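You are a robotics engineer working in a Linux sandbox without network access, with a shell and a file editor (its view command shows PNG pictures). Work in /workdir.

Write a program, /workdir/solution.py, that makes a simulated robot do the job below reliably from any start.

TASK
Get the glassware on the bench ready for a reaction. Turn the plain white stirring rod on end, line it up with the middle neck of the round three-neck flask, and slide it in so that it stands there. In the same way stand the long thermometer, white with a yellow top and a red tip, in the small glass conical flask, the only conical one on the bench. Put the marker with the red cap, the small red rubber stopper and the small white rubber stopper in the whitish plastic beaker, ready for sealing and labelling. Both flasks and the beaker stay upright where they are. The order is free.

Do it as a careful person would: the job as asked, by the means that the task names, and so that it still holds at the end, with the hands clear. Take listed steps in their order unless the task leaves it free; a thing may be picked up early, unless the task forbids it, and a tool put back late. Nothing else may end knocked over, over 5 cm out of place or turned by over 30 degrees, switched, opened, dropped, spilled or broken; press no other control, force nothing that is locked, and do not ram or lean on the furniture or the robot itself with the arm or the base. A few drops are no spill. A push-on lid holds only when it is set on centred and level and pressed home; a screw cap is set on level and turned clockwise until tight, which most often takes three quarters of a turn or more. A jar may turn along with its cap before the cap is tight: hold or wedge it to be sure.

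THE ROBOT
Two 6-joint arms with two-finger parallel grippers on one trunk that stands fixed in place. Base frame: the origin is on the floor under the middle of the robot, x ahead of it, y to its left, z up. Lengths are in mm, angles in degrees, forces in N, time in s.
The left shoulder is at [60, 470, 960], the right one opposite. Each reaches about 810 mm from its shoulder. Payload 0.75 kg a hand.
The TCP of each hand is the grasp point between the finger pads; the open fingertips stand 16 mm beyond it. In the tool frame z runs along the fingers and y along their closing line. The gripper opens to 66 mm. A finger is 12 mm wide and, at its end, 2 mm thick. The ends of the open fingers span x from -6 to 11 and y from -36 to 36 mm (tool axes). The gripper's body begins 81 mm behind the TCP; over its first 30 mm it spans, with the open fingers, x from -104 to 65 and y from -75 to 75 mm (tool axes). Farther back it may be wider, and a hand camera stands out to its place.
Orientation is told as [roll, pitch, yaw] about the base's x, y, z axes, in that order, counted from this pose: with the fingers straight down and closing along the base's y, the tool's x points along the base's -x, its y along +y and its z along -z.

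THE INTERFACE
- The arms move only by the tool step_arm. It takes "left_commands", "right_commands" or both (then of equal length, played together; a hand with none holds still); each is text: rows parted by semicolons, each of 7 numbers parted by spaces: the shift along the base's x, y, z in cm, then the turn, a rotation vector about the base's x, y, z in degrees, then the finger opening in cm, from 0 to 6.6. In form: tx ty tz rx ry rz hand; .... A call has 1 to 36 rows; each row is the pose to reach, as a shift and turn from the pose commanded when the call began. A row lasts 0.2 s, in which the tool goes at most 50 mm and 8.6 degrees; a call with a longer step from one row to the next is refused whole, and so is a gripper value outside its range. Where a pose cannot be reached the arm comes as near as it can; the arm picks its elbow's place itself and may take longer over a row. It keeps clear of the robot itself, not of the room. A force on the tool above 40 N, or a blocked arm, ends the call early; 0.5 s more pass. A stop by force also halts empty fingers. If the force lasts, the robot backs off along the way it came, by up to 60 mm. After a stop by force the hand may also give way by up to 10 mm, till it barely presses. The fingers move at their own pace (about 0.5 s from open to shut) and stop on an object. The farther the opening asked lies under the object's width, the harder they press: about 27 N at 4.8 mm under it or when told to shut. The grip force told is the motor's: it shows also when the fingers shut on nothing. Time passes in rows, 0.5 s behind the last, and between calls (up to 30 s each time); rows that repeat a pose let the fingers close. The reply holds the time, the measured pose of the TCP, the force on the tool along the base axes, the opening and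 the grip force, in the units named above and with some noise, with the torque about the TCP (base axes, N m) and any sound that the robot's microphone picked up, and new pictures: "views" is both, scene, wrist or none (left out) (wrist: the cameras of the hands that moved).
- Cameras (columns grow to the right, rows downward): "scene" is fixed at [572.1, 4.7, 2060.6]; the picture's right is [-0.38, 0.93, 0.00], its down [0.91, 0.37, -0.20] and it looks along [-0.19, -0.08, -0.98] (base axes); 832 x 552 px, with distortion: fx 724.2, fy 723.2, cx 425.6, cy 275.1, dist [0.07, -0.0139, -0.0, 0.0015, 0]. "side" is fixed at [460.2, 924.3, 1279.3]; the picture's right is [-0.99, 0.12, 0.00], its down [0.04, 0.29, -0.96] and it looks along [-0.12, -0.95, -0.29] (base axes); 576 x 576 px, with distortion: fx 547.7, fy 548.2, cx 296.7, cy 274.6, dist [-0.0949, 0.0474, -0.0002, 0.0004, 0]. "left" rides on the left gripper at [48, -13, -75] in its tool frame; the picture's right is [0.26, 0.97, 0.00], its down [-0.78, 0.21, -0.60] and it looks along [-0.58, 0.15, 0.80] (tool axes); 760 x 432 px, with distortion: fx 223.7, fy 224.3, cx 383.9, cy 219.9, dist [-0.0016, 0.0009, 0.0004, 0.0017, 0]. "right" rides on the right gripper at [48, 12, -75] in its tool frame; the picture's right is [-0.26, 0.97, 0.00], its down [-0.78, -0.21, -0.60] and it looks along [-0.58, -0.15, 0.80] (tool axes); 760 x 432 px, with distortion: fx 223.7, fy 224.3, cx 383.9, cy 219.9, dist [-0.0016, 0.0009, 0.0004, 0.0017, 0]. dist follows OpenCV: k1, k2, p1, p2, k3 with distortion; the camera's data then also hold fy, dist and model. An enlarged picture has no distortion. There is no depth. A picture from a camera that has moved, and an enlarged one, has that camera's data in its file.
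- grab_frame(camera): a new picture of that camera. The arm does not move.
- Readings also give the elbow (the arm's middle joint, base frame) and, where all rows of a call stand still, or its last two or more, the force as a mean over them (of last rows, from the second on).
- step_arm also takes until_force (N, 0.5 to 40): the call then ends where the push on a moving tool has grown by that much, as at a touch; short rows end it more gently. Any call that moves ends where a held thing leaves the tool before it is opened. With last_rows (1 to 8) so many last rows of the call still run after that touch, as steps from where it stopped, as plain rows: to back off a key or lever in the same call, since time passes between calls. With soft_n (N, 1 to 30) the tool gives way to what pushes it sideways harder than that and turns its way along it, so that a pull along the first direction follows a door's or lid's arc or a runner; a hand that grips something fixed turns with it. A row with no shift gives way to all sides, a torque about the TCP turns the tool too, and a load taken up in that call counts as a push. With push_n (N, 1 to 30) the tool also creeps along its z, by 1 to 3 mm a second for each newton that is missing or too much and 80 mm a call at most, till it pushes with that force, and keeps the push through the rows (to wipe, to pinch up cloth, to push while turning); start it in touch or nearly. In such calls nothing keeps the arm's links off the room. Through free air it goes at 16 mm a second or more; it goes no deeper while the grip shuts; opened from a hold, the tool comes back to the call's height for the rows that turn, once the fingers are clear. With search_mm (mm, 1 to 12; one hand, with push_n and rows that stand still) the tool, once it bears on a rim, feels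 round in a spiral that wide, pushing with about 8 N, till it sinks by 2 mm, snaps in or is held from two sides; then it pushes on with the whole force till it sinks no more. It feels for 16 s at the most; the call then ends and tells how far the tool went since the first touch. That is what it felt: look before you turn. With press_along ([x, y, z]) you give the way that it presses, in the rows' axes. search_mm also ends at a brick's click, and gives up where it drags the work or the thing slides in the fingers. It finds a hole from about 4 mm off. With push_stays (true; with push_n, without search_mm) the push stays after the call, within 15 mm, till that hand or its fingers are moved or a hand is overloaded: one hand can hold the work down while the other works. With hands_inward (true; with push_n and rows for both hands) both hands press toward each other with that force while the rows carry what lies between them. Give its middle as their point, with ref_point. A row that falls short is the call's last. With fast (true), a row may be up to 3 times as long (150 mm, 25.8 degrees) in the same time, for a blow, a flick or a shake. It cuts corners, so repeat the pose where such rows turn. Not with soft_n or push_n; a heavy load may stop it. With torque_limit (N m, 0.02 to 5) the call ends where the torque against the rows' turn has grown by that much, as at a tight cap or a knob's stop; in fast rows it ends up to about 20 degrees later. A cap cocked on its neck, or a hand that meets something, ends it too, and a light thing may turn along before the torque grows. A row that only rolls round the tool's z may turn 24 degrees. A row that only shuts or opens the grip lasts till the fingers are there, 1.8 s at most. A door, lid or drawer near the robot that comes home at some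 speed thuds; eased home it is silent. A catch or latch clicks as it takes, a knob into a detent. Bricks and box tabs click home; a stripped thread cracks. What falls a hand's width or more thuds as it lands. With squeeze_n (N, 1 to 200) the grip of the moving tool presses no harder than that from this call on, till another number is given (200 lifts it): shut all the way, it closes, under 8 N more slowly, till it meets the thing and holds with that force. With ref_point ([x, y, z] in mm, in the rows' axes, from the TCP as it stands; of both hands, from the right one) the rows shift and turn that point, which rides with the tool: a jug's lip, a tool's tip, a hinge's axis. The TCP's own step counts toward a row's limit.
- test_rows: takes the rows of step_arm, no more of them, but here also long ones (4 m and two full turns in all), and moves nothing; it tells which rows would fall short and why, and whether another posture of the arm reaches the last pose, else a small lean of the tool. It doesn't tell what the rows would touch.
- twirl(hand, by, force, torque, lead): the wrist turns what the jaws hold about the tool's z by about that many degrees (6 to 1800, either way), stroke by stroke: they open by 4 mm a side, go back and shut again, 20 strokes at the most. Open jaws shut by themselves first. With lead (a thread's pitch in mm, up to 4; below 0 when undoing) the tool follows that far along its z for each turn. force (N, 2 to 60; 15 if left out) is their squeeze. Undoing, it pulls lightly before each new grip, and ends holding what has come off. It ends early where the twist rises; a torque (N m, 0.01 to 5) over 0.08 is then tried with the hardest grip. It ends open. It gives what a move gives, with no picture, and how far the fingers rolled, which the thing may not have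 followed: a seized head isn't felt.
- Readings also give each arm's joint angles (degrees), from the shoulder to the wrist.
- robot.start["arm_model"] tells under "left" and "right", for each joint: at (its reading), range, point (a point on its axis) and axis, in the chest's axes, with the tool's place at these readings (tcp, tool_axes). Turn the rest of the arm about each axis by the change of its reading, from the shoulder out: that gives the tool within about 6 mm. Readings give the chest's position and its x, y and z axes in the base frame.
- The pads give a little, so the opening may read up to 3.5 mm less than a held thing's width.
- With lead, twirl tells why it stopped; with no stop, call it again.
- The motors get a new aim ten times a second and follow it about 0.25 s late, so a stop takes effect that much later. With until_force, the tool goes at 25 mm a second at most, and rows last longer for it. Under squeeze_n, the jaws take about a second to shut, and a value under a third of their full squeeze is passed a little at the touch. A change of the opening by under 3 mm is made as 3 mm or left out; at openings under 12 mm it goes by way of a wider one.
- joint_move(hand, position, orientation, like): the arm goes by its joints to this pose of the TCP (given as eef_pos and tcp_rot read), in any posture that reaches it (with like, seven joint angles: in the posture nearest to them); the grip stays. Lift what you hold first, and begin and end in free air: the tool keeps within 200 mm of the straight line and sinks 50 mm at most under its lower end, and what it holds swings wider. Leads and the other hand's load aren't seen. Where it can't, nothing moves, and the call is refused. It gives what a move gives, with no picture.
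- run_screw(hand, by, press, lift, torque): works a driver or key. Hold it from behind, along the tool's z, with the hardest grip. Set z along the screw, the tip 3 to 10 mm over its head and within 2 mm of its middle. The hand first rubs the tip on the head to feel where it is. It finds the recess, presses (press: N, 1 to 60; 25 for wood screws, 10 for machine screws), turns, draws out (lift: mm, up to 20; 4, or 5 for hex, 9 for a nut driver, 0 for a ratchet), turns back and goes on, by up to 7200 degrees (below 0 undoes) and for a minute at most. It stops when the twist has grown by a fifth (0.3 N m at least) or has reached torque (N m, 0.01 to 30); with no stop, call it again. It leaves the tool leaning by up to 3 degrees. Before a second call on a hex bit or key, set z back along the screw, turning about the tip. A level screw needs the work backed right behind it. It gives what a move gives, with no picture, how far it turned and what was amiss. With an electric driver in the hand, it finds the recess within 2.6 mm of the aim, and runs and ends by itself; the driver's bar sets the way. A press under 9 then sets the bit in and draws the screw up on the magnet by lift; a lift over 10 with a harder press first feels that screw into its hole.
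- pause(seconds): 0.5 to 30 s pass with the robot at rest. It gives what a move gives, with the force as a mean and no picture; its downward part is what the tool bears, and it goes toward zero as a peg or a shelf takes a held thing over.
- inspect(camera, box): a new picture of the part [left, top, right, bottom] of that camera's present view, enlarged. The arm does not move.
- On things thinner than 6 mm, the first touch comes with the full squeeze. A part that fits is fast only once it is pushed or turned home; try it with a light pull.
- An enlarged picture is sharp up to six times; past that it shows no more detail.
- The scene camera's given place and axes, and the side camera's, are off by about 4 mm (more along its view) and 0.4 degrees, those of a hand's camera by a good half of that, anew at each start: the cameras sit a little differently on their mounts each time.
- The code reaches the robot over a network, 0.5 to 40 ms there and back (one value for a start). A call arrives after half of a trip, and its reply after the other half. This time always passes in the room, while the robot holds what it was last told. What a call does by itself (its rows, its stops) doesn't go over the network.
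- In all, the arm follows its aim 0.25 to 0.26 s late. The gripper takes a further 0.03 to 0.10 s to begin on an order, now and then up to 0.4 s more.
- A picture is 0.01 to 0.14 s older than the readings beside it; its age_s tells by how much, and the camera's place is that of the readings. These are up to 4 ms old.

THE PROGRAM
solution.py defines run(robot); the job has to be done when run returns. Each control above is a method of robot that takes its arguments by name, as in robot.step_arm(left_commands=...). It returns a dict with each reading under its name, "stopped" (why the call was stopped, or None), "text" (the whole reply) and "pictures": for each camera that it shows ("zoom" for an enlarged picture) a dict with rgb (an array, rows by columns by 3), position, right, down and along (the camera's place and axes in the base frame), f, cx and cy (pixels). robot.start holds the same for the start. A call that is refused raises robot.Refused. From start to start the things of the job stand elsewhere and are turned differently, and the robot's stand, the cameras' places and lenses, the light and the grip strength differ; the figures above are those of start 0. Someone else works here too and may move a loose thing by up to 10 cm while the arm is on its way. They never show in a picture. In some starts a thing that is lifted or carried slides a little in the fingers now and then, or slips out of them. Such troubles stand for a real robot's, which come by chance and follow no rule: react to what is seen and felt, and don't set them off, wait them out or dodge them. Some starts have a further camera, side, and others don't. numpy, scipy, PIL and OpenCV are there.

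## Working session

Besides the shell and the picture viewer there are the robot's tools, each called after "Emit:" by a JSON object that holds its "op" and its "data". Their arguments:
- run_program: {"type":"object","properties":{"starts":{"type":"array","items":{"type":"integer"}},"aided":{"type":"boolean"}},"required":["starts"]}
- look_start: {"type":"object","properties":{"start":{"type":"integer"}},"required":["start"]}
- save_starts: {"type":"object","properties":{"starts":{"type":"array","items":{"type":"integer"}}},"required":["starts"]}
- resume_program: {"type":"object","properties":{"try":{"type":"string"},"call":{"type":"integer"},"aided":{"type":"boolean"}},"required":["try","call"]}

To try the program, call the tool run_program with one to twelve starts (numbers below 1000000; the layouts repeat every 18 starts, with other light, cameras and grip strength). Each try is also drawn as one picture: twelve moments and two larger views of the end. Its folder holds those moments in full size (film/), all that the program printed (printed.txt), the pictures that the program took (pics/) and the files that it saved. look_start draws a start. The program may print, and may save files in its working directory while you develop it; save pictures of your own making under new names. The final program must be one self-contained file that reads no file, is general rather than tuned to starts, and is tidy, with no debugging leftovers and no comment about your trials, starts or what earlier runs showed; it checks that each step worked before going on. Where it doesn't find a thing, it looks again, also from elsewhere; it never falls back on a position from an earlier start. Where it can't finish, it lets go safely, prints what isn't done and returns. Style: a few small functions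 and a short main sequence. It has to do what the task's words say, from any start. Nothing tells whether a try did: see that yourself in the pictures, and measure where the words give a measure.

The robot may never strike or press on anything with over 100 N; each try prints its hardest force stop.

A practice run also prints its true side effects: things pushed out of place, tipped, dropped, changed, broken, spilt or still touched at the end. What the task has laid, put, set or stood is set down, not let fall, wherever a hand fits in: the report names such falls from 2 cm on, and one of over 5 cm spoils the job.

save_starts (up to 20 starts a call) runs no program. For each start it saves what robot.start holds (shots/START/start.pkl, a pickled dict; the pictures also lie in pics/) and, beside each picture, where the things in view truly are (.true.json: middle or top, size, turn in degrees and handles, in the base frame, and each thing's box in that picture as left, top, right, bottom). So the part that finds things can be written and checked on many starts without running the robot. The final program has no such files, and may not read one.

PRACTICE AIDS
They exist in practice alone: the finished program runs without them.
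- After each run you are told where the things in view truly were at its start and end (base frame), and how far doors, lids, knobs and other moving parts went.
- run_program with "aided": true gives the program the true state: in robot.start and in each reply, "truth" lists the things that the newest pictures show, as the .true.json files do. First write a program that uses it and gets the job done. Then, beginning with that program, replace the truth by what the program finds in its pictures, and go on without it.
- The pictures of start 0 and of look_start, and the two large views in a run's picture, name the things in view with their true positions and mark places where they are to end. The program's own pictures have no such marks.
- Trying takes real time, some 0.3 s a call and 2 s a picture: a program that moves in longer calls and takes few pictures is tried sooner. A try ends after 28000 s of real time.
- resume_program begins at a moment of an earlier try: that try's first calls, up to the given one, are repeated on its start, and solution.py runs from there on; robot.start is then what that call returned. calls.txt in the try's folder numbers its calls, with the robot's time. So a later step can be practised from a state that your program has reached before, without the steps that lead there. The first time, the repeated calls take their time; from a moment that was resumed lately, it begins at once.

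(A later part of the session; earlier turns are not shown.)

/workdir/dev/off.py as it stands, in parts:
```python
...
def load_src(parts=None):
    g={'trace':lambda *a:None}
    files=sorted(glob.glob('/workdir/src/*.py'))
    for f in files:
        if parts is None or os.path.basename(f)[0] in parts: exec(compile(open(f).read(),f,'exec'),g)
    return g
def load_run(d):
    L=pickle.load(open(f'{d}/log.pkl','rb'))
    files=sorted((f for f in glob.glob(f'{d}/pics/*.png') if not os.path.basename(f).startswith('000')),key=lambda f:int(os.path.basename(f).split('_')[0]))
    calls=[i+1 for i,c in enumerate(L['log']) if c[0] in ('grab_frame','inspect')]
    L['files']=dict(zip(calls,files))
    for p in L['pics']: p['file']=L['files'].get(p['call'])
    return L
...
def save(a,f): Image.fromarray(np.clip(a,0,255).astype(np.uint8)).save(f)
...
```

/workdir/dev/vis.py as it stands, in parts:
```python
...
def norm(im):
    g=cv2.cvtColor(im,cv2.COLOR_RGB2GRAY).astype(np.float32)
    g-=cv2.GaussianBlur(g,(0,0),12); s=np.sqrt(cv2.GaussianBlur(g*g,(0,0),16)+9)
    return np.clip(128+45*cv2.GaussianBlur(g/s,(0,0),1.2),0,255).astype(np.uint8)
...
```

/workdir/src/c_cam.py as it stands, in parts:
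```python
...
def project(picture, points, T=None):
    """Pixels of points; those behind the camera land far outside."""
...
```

```bash
cd /workdir && ls runs | tail -20 && cat dev/mock.py
```

```text
006_start109
006_start111
006_start112
006_start113
006_start114
006_start115
006_start116
006_start118
006_start119
006_start120
007_start200
007_start201
007_start202
007_start203
007_start204
007_start205
007_start206
007_start207
007_start208
007_start209
"""kinematic dry run: python3 -m dev.mock first last [shake]"""
from dev.off import *
import time
g=load_src(); globals().update(g)
def clutter(o):
    x,y=o[:2]; P=[('cork',x,y-90,45,22),('tall',x+90,y-270,38,95),('small',x+100,y-370,32,76),('watch',x+80,y+260,40,11)]
    P+=[('bottle',x+70,y+380+d,26,225) for d in (-24,-12,0,12,24)]+[('cond',x+76,y-22+d,16,35) for d in range(-90,91,15)]
    P+=[('sponge',x+80+d,y-610,32,32) for d in (-20,0,20)]+[('rack',x+160+3000,0,3000,160),('stand',x+290+3000,0,3000,600)]
    return [(n,(a,b,r,BENCH+h)) for n,a,b,r,h in P]
def one(s,seed):
    rng=np.random.default_rng(seed*100+s)
    start=pickle.load(open(f'shots/{s}/start.pkl','rb'))
    pl=truth_places(g,[t for f in glob.glob(f'shots/{s}/pics/*.true.json') for t in json.load(open(f))['things']])
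    C=clutter(pl[ROUND_FLASK]); moved=''
    if seed:
        for _ in range(200):
            k=(JOB+VESSELS[1:])[rng.integers(7)]; p=pl[k]+rot('z',rng.uniform(0,360))@[rng.uniform(40,100),0,0]
            sp=k.spheres(p) if k in JOB else np.array([[*p[:2],885,36]])
            others=[c for _,c in C]+[q for t in pl if t is not k for q in t.posts(pl[t])]
            if room_to_posts(sp,others)>15 and p.reshape(-1,3)[:,0].mean()>pl[ROUND_FLASK][0]-240: pl[k]=p; moved=k.name; break
    state=dict(t=0,worst={},stage='',log=[],rows=(0,0))
    class Robot:
        Refused=KeyError
        def __init__(r): r.start=start
        def joint_move(r,**k): return dict(start)
    cells=[]
    oi=Cell.__init__
    def follow(arm,path):
        cell=cells[0]; state['t']+=0.2*(len(path)+5)+.5
        Ts=[arm.fk(a) for a in [arm.aim(arm.q)]+[arm.aim(q,w) for q,w in zip(path,np.clip(np.diff([arm.q,*path],axis=0)/0.06,-1,1))]]
        state['rows']=np.max([state['rows']]+[gap(a,b) for a,b in zip(Ts,Ts[1:])],axis=0)
        fn=sys._getframe(1).f_code.co_name; other=cell.other(arm); body=other.spheres(other.q)
        obs={}
        for n,c in C: obs.setdefault(n,[]).append(c)
        cur=state.get('thing')
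        for t in pl:
            if t in cell.placed:
                if isinstance(t,Stick): obs[t.name]=[(*pl[t.vessel][:2],t.length/5,BENCH+t.length)]
            elif fn=='travel' and t not in cell.lifted or (t is not cur and t is not getattr(cur,'vessel',0)): obs[t.name]=t.posts(pl[t])
        for q in path:
            sp=arm.spheres(q)
            r={n:room_to_posts(sp,p) for n,p in obs.items()}; r['arm']=room_between(sp,body)
            if fn=='travel': r['bench']=(sp[:,2]-sp[:,3]).min()-BENCH
            n=min(r,key=r.get); key=(state['stage'],fn)
            if r[n]<state['worst'].get(key,(999,))[0]: state['worst'][key]=(r[n],n)
        arm.read=path[-1]-arm.offsets
        if arm.opening: arm.width=arm.opening
    def grip(arm,o): arm.opening=o; arm.width=o or 2*state['thing'].radius-2; state['t']+=1.5
    def survey(cell,things,arm=None):
        seen=[t for t in things if t in pl and t not in cell.lifted]
        for t in seen: cell.found[t]=pl[t]
        cell.found[BYSTANDERS[0]]=pl[ROUND_FLASK]+[0,-90,0]
        return seen
    def calibrate(cell):
        cells.append(cell); state['stage']='cal'; list(cell.lookouts()); return []
    ot=g['take']
    def take(cell,thing):
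        state.update(thing=thing,stage=thing.name[:4]); state['log'].append('|'); return ot(cell,thing)
    def trace(*a):
        if a[0]=='cost': state['log'].append(f'{a[1]:.0f}')
    G=dict(g); g.update(trace=trace,survey=survey,take=take,look_before_taking=lambda c,a,t,p:p,still_there=lambda *a:True,look_at_held=lambda c,a:a.held,look_at_standing=lambda *a:True,
      find_bottles=lambda p:[(*(pl[ROUND_FLASK][:2]+[70,352]),45,BENCH+230)])
    Cell.__init__=lambda c,r:(oi(c,r),cells.append(c))[0]; Arm.follow=follow; Arm.grip=grip; Cell.calibrate=calibrate; Cell.picture=lambda *a:dict(cx=0)
    t=time.process_time(); g['run'](Robot()); g.update(G); Cell.__init__=oi
    print(s,seed,moved[:5],' '.join(state['log']),f"t{state['t']:.0f} cpu{time.process_time()-t:.0f}",state['rows'].round(),[f'{k[0]}.{k[1][:2]} {v[1][:6]} {v[0]:.0f}' for k,v in state['worst'].items() if v[0]<(20 if k[1]=='travel' else 8)],flush=True)
if __name__=='__main__':
    for seed in map(int,sys.argv[3:] or [0]):
        for s in range(int(sys.argv[1]),int(sys.argv[2])+1): one(s,seed)
```

```bash
cd /workdir && cat > t23.py <<'E'
from dev.off import *
for s in (204,205,206,207,208,209,200):
    d=glob.glob(f'runs/007_*{s}')[0]; L=load_run(d)
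    last={}
    for i,(n,k,r) in enumerate([('start',{},L['start'])]+L['log']):
        for t in r.get('truth',[]) or []:
            if 'sept' in t['name']:
                key=np.array(t['centre'])
                if t['name'] not in last or np.abs(key-last[t['name']]).max()>3:
                    if key[2]<895 : print(s,i,round(r['time']),{a:b for a,b in t.items() if a not in('box',)})
                    last[t['name']]=key
E
python3 t23.py
```

```text
204 0 0 {'name': 'red septum', 'centre': [476.0, -10.0, 887.0], 'size': [21.0, 21.0, 15.0], 'yaw': 156.0, 'tilt': 0, 'foot_top_z': [880.0, 895.0]}
204 0 0 {'name': 'white septum', 'centre': [362.0, 206.0, 887.0], 'size': [21.0, 21.0, 15.0], 'yaw': 81.0, 'tilt': 0, 'foot_top_z': [880.0, 895.0]}
204 75 206 {'name': 'red septum', 'centre': [401.0, 109.0, 892.0], 'size': [21.0, 21.0, 15.0], 'yaw': 159.0, 'tilt': 1, 'foot_top_z': [884.0, 900.0]}
204 100 240 {'name': 'white septum', 'centre': [385.0, 291.0, 888.0], 'size': [21.0, 21.0, 15.0], 'yaw': 83.0, 'tilt': 0, 'foot_top_z': [880.0, 895.0]}
204 126 293 {'name': 'red septum', 'centre': [406.0, 104.0, 892.0], 'size': [21.0, 21.0, 15.0], 'yaw': 167.0, 'tilt': 48, 'foot_top_z': [877.0, 908.0]}
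205 0 0 {'name': 'red septum', 'centre': [350.0, 103.0, 887.0], 'size': [21.0, 21.0, 15.0], 'yaw': 46.0, 'tilt': 0, 'foot_top_z': [880.0, 895.0]}
205 0 0 {'name': 'white septum', 'centre': [479.0, 146.0, 887.0], 'size': [21.0, 21.0, 15.0], 'yaw': -150.0, 'tilt': 0, 'foot_top_z': [880.0, 895.0]}
205 56 178 {'name': 'red septum', 'centre': [438.0, 91.0, 888.0], 'size': [21.0, 21.0, 15.0], 'yaw': 56.0, 'tilt': 62, 'foot_top_z': [871.0, 904.0]}
205 87 243 {'name': 'red septum', 'centre': [452.0, 16.0, 892.0], 'size': [21.0, 21.0, 15.0], 'yaw': -3.0, 'tilt': 180, 'foot_top_z': [884.0, 899.0]}
205 120 306 {'name': 'red septum', 'centre': [449.0, 21.0, 892.0], 'size': [21.0, 21.0, 15.0], 'yaw': -19.0, 'tilt': 180, 'foot_top_z': [884.0, 899.0]}
205 120 306 {'name': 'white septum', 'centre': [465.0, 12.0, 892.0], 'size': [21.0, 21.0, 15.0], 'yaw': 153.0, 'tilt': 62, 'foot_top_z': [876.0, 908.0]}
206 0 0 {'name': 'red septum', 'centre': [446.0, 33.0, 887.0], 'size': [21.0, 21.0, 15.0], 'yaw': -156.0, 'tilt': 0, 'foot_top_z': [880.0, 895.0]}
206 0 0 {'name': 'white septum', 'centre': [374.0, 90.0, 887.0], 'size': [21.0, 21.0, 15.0], 'yaw': -124.0, 'tilt': 0, 'foot_top_z': [880.0, 895.0]}
206 74 212 {'name': 'red septum', 'centre': [427.0, -38.0, 892.0], 'size': [21.0, 21.0, 15.0], 'yaw': -123.0, 'tilt': 62, 'foot_top_z': [876.0, 907.0]}
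206 91 245 {'name': 'white septum', 'centre': [365.0, 173.0, 888.0], 'size': [21.0, 21.0, 15.0], 'yaw': -139.0, 'tilt': 62, 'foot_top_z': [871.0, 904.0]}
207 0 0 {'name': 'red septum', 'centre': [366.0, 46.0, 887.0], 'size': [21.0, 21.0, 15.0], 'yaw': 115.0, 'tilt': 0, 'foot_top_z': [880.0, 895.0]}
207 0 0 {'name': 'white septum', 'centre': [333.0, 255.0, 887.0], 'size': [21.0, 21.0, 15.0], 'yaw': 133.0, 'tilt': 0, 'foot_top_z': [880.0, 895.0]}
207 59 185 {'name': 'red septum', 'centre': [408.0, -5.0, 888.0], 'size': [21.0, 21.0, 15.0], 'yaw': 62.0, 'tilt': 62, 'foot_top_z': [871.0, 904.0]}
207 82 234 {'name': 'red septum', 'centre': [387.0, -141.0, 888.0], 'size': [21.0, 21.0, 15.0], 'yaw': 80.0, 'tilt': 180, 'foot_top_z': [880.0, 895.0]}
207 101 280 {'name': 'red septum', 'centre': [398.0, -112.0, 888.0], 'size': [21.0, 21.0, 15.0], 'yaw': -110.0, 'tilt': 180, 'foot_top_z': [880.0, 895.0]}
207 120 325 {'name': 'red septum', 'centre': [389.0, -90.0, 888.0], 'size': [21.0, 21.0, 15.0], 'yaw': 112.0, 'tilt': 180, 'foot_top_z': [880.0, 895.0]}
207 164 428 {'name': 'white septum', 'centre': [365.0, -41.0, 892.0], 'size': [21.0, 21.0, 15.0], 'yaw': -54.0, 'tilt': 180, 'foot_top_z': [884.0, 899.0]}
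208 0 0 {'name': 'red septum', 'centre': [468.0, 51.0, 887.0], 'size': [21.0, 21.0, 15.0], 'yaw': -135.0, 'tilt': 0, 'foot_top_z': [880.0, 895.0]}
208 0 0 {'name': 'white septum', 'centre': [343.0, 66.0, 887.0], 'size': [21.0, 21.0, 15.0], 'yaw': -16.0, 'tilt': 0, 'foot_top_z': [880.0, 895.0]}
208 112 261 {'name': 'white septum', 'centre': [375.0, -91.0, 892.0], 'size': [21.0, 21.0, 15.0], 'yaw': -28.0, 'tilt': 0, 'foot_top_z': [884.0, 899.0]}
209 0 0 {'name': 'red septum', 'centre': [392.0, 80.0, 887.0], 'size': [21.0, 21.0, 15.0], 'yaw': 30.0, 'tilt': 0, 'foot_top_z': [880.0, 895.0]}
209 0 0 {'name': 'white septum', 'centre': [275.0, 29.0, 887.0], 'size': [21.0, 21.0, 15.0], 'yaw': -1.0, 'tilt': 0, 'foot_top_z': [880.0, 895.0]}
209 59 181 {'name': 'red septum', 'centre': [387.0, 155.0, 888.0], 'size': [21.0, 21.0, 15.0], 'yaw': -78.0, 'tilt': 180, 'foot_top_z': [880.0, 895.0]}
209 168 454 {'name': 'white septum', 'centre': [353.0, -38.0, 892.0], 'size': [21.0, 21.0, 15.0], 'yaw': 17.0, 'tilt': 62, 'foot_top_z': [876.0, 908.0]}
200 0 0 {'name': 'red septum', 'centre': [239.0, 81.0, 887.0], 'size': [21.0, 21.0, 15.0], 'yaw': 115.0, 'tilt': 0, 'foot_top_z': [880.0, 895.0]}
200 0 0 {'name': 'white septum', 'centre': [362.0, 57.0, 887.0], 'size': [21.0, 21.0, 15.0], 'yaw': 57.0, 'tilt': 0, 'foot_top_z': [880.0, 895.0]}
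200 67 204 {'name': 'red septum', 'centre': [277.0, -7.0, 892.0], 'size': [21.0, 21.0, 15.0], 'yaw': 167.0, 'tilt': 62, 'foot_top_z': [878.0, 906.0]}
200 246 392 {'name': 'red septum', 'centre': [286.0, 16.0, 892.0], 'size': [21.0, 21.0, 15.0], 'yaw': -87.0, 'tilt': 62, 'foot_top_z': [878.0, 905.0]}
200 246 392 {'name': 'white septum', 'centre': [292.0, -6.0, 892.0], 'size': [21.0, 21.0, 15.0], 'yaw': 86.0, 'tilt': 62, 'foot_top_z': [876.0, 908.0]}
```

```bash
cd /workdir && for s in 205 206 207 209; do echo == $s; grep -n -E "hover|width|TROUBLE|down|survey (red|white)" runs/007_start$s/trace.txt | head -40; done
```

```text
== 205
27:[55] survey red stopper 1.08 [352.9 100.  895. ]
28:[55] survey white stopper 1.12 [482.4 140.6 895. ]
34:[57] hover red stopper 0.09 [ 8.  -3.4  0. ]
35:[57] TROUBLE the red stopper is no longer where it was
43:[66] survey red stopper 1.03 [443.9  86.  895. ]
44:[66] survey white stopper 1.12 [482.4 140.6 895. ]
50:[69] hover red stopper 0.8 [-4.6  3.2  0. ]
57:[77] down [0.02 0.91 0.77]
58:[78] width 18.6 [0.27 0.68 0.83]
69:[98] survey red stopper 0.47 [387.9  38.4 895. ]
76:[105] survey white stopper 1.12 [482.4 140.6 895. ]
82:[108] hover white stopper 0.91 [-2.2  0.8  0. ]
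84:[111] down [-1.05  1.62 -1.53]
85:[112] width 19.4 [-0.79  1.74 -0.56]
95:[131] survey white stopper 0.41 [240.9 -93.9 895. ]
107:[140] hover marker 0.97 [1.39 3.36 0.   0.39 3.61 0.  ]
109:[143] down [ 0.7  -0.58 -0.04]
110:[144] width 10.7 [ 0.59 -0.43  0.03]
142:[182] hover stirring rod 0.81 [-1.79 -0.2   0.   -1.79 -0.2   0.  ]
145:[186] down [-1.33  0.58 -0.32]
146:[187] width 6.4 [-1.33  0.58 -0.32]
182:[230] hover thermometer 0.76 [ 0.47 -1.74  0.    0.47 -1.74  0.  ]
184:[233] down [-0.47 -0.05  0.42]
185:[234] width 9.6 [-0.27 -0.7   0.42]
== 206
27:[53] survey red stopper 1.08 [442.5  37.  895. ]
28:[53] survey white stopper 1.05 [370.4  93.7 895. ]
34:[56] hover red stopper 1.05 [-0.4  3.2  0. ]
41:[64] down [0.21 0.75 0.82]
42:[65] width 19.2 [0.08 0.57 0.88]
53:[84] survey red stopper 0.31 [ 592.3 -271.7  895. ]
60:[90] survey white stopper 1.05 [370.4  93.7 895. ]
66:[93] hover white stopper 0.15 [-1.   3.8  0. ]
67:[93] TROUBLE the white stopper is no longer where it was
75:[101] survey white stopper 0.6 [362.  173.5 895. ]
80:[115] survey white stopper 0.5 [638.71 153.52 895.  ]
82:[129] survey white stopper 0.49 [642.07 266.19 895.  ]
84:[142] survey white stopper 0.47 [646.68 -63.23 895.  ]
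86:[155] survey white stopper 0.58 [189.5  157.87 895.  ]
88:[169] survey white stopper 0.5 [378.18 279.99 895.  ]
90:[180] survey white stopper 0.45 [182.32 331.6  895.  ]
92:[192] survey white stopper 0.94 [359.68 169.87 895.  ]
96:[196] hover white stopper 0.34 [-0.4  6.2  0. ]
97:[196] TROUBLE the white stopper is no longer where it was
105:[203] survey white stopper 0.6 [362.  173.5 895. ]
110:[217] survey white stopper 0.5 [639.9  152.21 895.  ]
112:[226] survey white stopper 0.49 [232.95 328.99 895.  ]
114:[239] survey white stopper 0.48 [237.29 340.95 895.  ]
116:[252] survey white stopper 0.5 [190.82 157.63 895.  ]
118:[266] survey white stopper 0.47 [378.96 281.94 895.  ]
120:[277] survey white stopper 0.46 [182.19 330.95 895.  ]
122:[289] survey white stopper 0.96 [360.66 170.84 895.  ]
126:[293] hover white stopper 0.35 [-1.6  5.6  0. ]
127:[293] TROUBLE the white stopper is no longer where it was
135:[300] survey white stopper 0.6 [362.  173.5 895. ]
140:[314] survey white stopper 0.5 [638.25 153.59 895.  ]
142:[328] survey white stopper 0.49 [233.04 327.86 895.  ]
144:[341] survey white stopper 0.49 [237.9  340.98 895.  ]
146:[354] survey white stopper 0.53 [190.51 158.36 895.  ]
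148:[368] survey white stopper 0.5 [378.48 280.73 895.  ]
150:[379] survey white stopper 0.45 [182.22 329.56 895.  ]
152:[391] survey white stopper 0.96 [360.17 170.43 895.  ]
156:[395] hover white stopper 0.35 [-1.   5.6  0. ]
157:[395] TROUBLE the white stopper is no longer where it was
165:[402] survey white stopper 0.61 [362.  173.5 895. ]
== 207
27:[57] survey red stopper 1.08 [369.7  44.7 895. ]
28:[57] survey white stopper 1.0 [337.5 252.6 895. ]
34:[60] hover red stopper 0.09 [-7.6  3.8  0. ]
35:[60] TROUBLE the red stopper is no longer where it was
43:[70] survey red stopper 0.92 [411.7  -7.1 895. ]
44:[70] survey white stopper 1.0 [337.5 252.6 895. ]
50:[73] hover red stopper 0.71 [1.4 6.8 0. ]
57:[81] down [-0.42  0.46  0.9 ]
58:[82] width 0.0 [0.22 0.73 0.61]
59:[83] TROUBLE the fingers have missed the red stopper
67:[94] survey red stopper 1.07 [ 388.6 -139.4  895. ]
68:[94] survey white stopper 1.0 [337.5 252.6 895. ]
74:[97] hover red stopper 1.05 [-2.8 -7.6  0. ]
76:[100] down [ 0.1   0.97 -0.26]
77:[101] width 0.0 [0.89 0.98 1.42]
78:[102] TROUBLE the fingers have missed the red stopper
86:[113] survey red stopper 1.03 [ 400.5 -111.4  895. ]
87:[113] survey white stopper 1.0 [337.5 252.6 895. ]
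93:[116] hover red stopper 0.99 [-0.4 -8.2  0. ]
95:[119] down [-0.43 -0.26 -0.64]
96:[120] width 0.0 [-0.02 -0.56  0.35]
97:[121] TROUBLE the fingers have missed the red stopper
105:[132] survey red stopper 0.58 [679.8 550.1 895. ]
106:[132] survey white stopper 1.0 [337.5 252.6 895. ]
112:[134] hover white stopper 1.18 [-2.2  0.2  0. ]
115:[138] down [ 0.2  -0.57  0.23]
116:[139] width 19.6 [ 0.57 -0.09  0.23]
128:[153] survey red stopper 0.58 [679.8 550.1 895. ]
144:[176] survey white stopper 0.49 [335.4 171.4 895. ]
151:[184] survey red stopper 0.58 [679.8 550.1 895. ]
157:[187] hover marker 1.0 [3.01 0.54 0.   3.01 0.54 0.  ]
164:[195] down [-0.5  -0.41 -0.38]
165:[196] width 10.6 [-1.03 -0.19 -0.69]
195:[231] survey red stopper 0.58 [679.8 550.1 895. ]
200:[233] hover stirring rod 0.77 [0.48 1.14 0.   2.25 0.88 0.  ]
203:[237] down [-0.82  0.23 -0.3 ]
204:[238] width 6.2 [-0.82  0.23 -0.3 ]
232:[275] survey red stopper 0.58 [679.8 550.1 895. ]
236:[277] hover thermometer 0.76 [ 1.12 -0.44  0.    1.12 -0.44  0.  ]
242:[284] down [-0.32 -0.58 -0.81]
== 209
27:[57] survey red stopper 1.09 [398.4  78.3 895. ]
28:[57] survey white stopper 1.08 [280.8  27.2 895. ]
34:[60] hover red stopper 0.04 [-7.   1.4  0. ]
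35:[60] TROUBLE the red stopper is no longer where it was
44:[72] survey red stopper 1.09 [394.9 153.2 895. ]
45:[72] survey white stopper 1.08 [280.8  27.2 895. ]
51:[75] hover red stopper 1.04 [1.4 2.  0. ]
55:[80] down [ 0.45 -0.7   1.64]
56:[81] width 8.5 [ 0.62 -0.37  2.11]
57:[82] TROUBLE the fingers have missed the red stopper
65:[93] survey red stopper 1.09 [395.6 153.9 895. ]
66:[93] survey white stopper 1.08 [280.8  27.2 895. ]
72:[96] hover red stopper 1.05 [2.  1.4 0. ]
74:[99] down [-0.57 -0.31 -0.33]
75:[100] width 8.6 [-0.14 -0.34  2.12]
76:[101] TROUBLE the fingers have missed the red stopper
84:[112] survey red stopper 1.09 [396.3 154.6 895. ]
85:[112] survey white stopper 1.08 [280.8  27.2 895. ]
91:[115] hover red stopper 1.04 [1.4 1.4 0. ]
95:[120] down [0.08 0.21 0.83]
96:[121] width 8.6 [-0.3  -0.24  1.55]
97:[122] TROUBLE the fingers have missed the red stopper
105:[133] survey red stopper 1.09 [396.3 155.3 895. ]
106:[133] survey white stopper 1.08 [280.8  27.2 895. ]
112:[136] hover white stopper 1.15 [-1.6  2.6  0. ]
117:[142] down [0.28 0.49 2.06]
118:[143] width 19.4 [0.51 0.04 2.56]
130:[157] survey red stopper 1.09 [396.3 155.3 895. ]
146:[180] survey white stopper 0.45 [219.9 -16.9 895. ]
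153:[188] survey red stopper 1.09 [396.3 155.3 895. ]
159:[191] hover marker 0.93 [1.52 0.89 0.   1.81 1.88 0.  ]
164:[197] down [0.48 0.37 0.66]
165:[198] width 12.4 [0.48 0.37 0.66]
200:[240] survey red stopper 1.09 [396.3 155.3 895. ]
208:[258] hover stirring rod 0.85 [-0.9   1.58  0.    0.48  2.72  0.  ]
210:[261] down [0.6  0.12 0.54]
211:[262] width 6.5 [ 0.91 -0.28  0.97]
244:[303] survey red stopper 1.09 [396.3 155.3 895. ]
248:[306] hover thermometer 0.75 [ 0.52 -1.24  0.    0.52 -1.24  0.  ]
252:[311] down [-1.56 -0.33  0.64]
```

```bash
cd /workdir && cat > t24.py <<'E'
from dev.off import *
g=load_src(); globals().update(g)
rows=[]
for s in (205,206,207,209):
    d=f'runs/007_start{s}'; L=load_run(d)
    tiles=[]
    for p in L['pics']:
        if p['by'][0]=='look_before_taking':
            tr=L['log'][p['call']-1][2].get('truth')
            for t in tr:
                if 'sept' in t['name'] and t['centre'][2]<890:
                    rgb(p); uv=project(p,np.array(t['centre']))
                    if np.linalg.norm(np.array(t['centre'])-p['pose'][:3,3])<170:
                        u,v=uv.astype(int); im=np.pad(p['rgb'],((60,60),(60,60),(0,0)))[v:v+120,u:u+120]
                        im=cv2.resize(im,None,fx=2,fy=2,interpolation=cv2.INTER_CUBIC)
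                        cv2.putText(im,f"{s} {p['call']} t{t['tilt']}",(3,15),0,0.5,(255,255,0),1)
                        tiles.append(im)
    rows+=tiles
print(len(rows))
while len(rows)%6: rows.append(0*rows[0])
save(np.vstack([np.hstack(rows[i:i+6]) for i in range(0,len(rows),6)]),'v/a.png')
E
python3 t24.py
```

```text
19Traceback (most recent call last):
  File "/workdir/t24.py", line 21, in <module>
    save(np.vstack([np.hstack(rows[i:i+6]) for i in range(0,len(rows),6)]),'v/a.png')
                    ~~~~~~~~~^^^^^^^^^^^^^
    return _nx.concatenate(arrs, 1, dtype=dtype, casting=casting)
           ~~~~~~~~~~~~~~~^^^^^^^^^^^^^^^^^^^^^^^^^^^^^^^^^^^^^^^
ValueError: all the input array dimensions except for the concatenation axis must match exactly, but along dimension 0, the array at index 0 has size 240 and the array at index 2 has size 186
```

```bash
cd /workdir && sed -i 's/((60,60),(60,60),(0,0)))\[v:v+120,u:u+120\]/((260,260),(260,260),(0,0)))[v+200:v+320,u+200:u+320]/' t24.py && python3 t24.py
```

```text
Traceback (most recent call last):
  File "/workdir/t24.py", line 15, in <module>
    im=cv2.resize(im,None,fx=2,fy=2,interpolation=cv2.INTER_CUBIC)
cv2.error: OpenCV(4.12.0) /io/opencv/modules/imgproc/src/resize.cpp:4208: error: (-215:Assertion failed) !ssize.empty() in function 'resize'
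```

View /workdir/v/a.png

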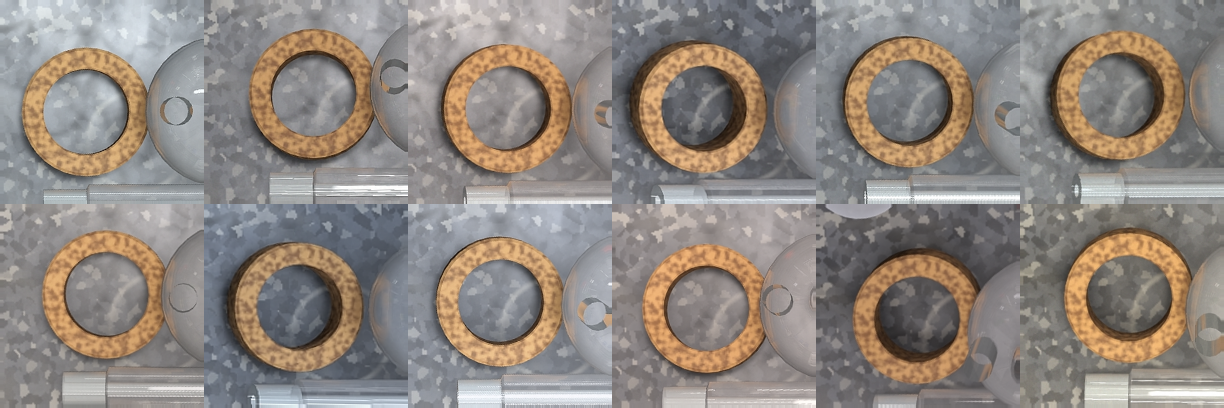

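```bash
cd /workdir && sed -i 's/<170:/<170 and 0<uv[0]<760 and 0<uv[1]<432:/' t24.py && python3 t24.py
```

```text
17
```

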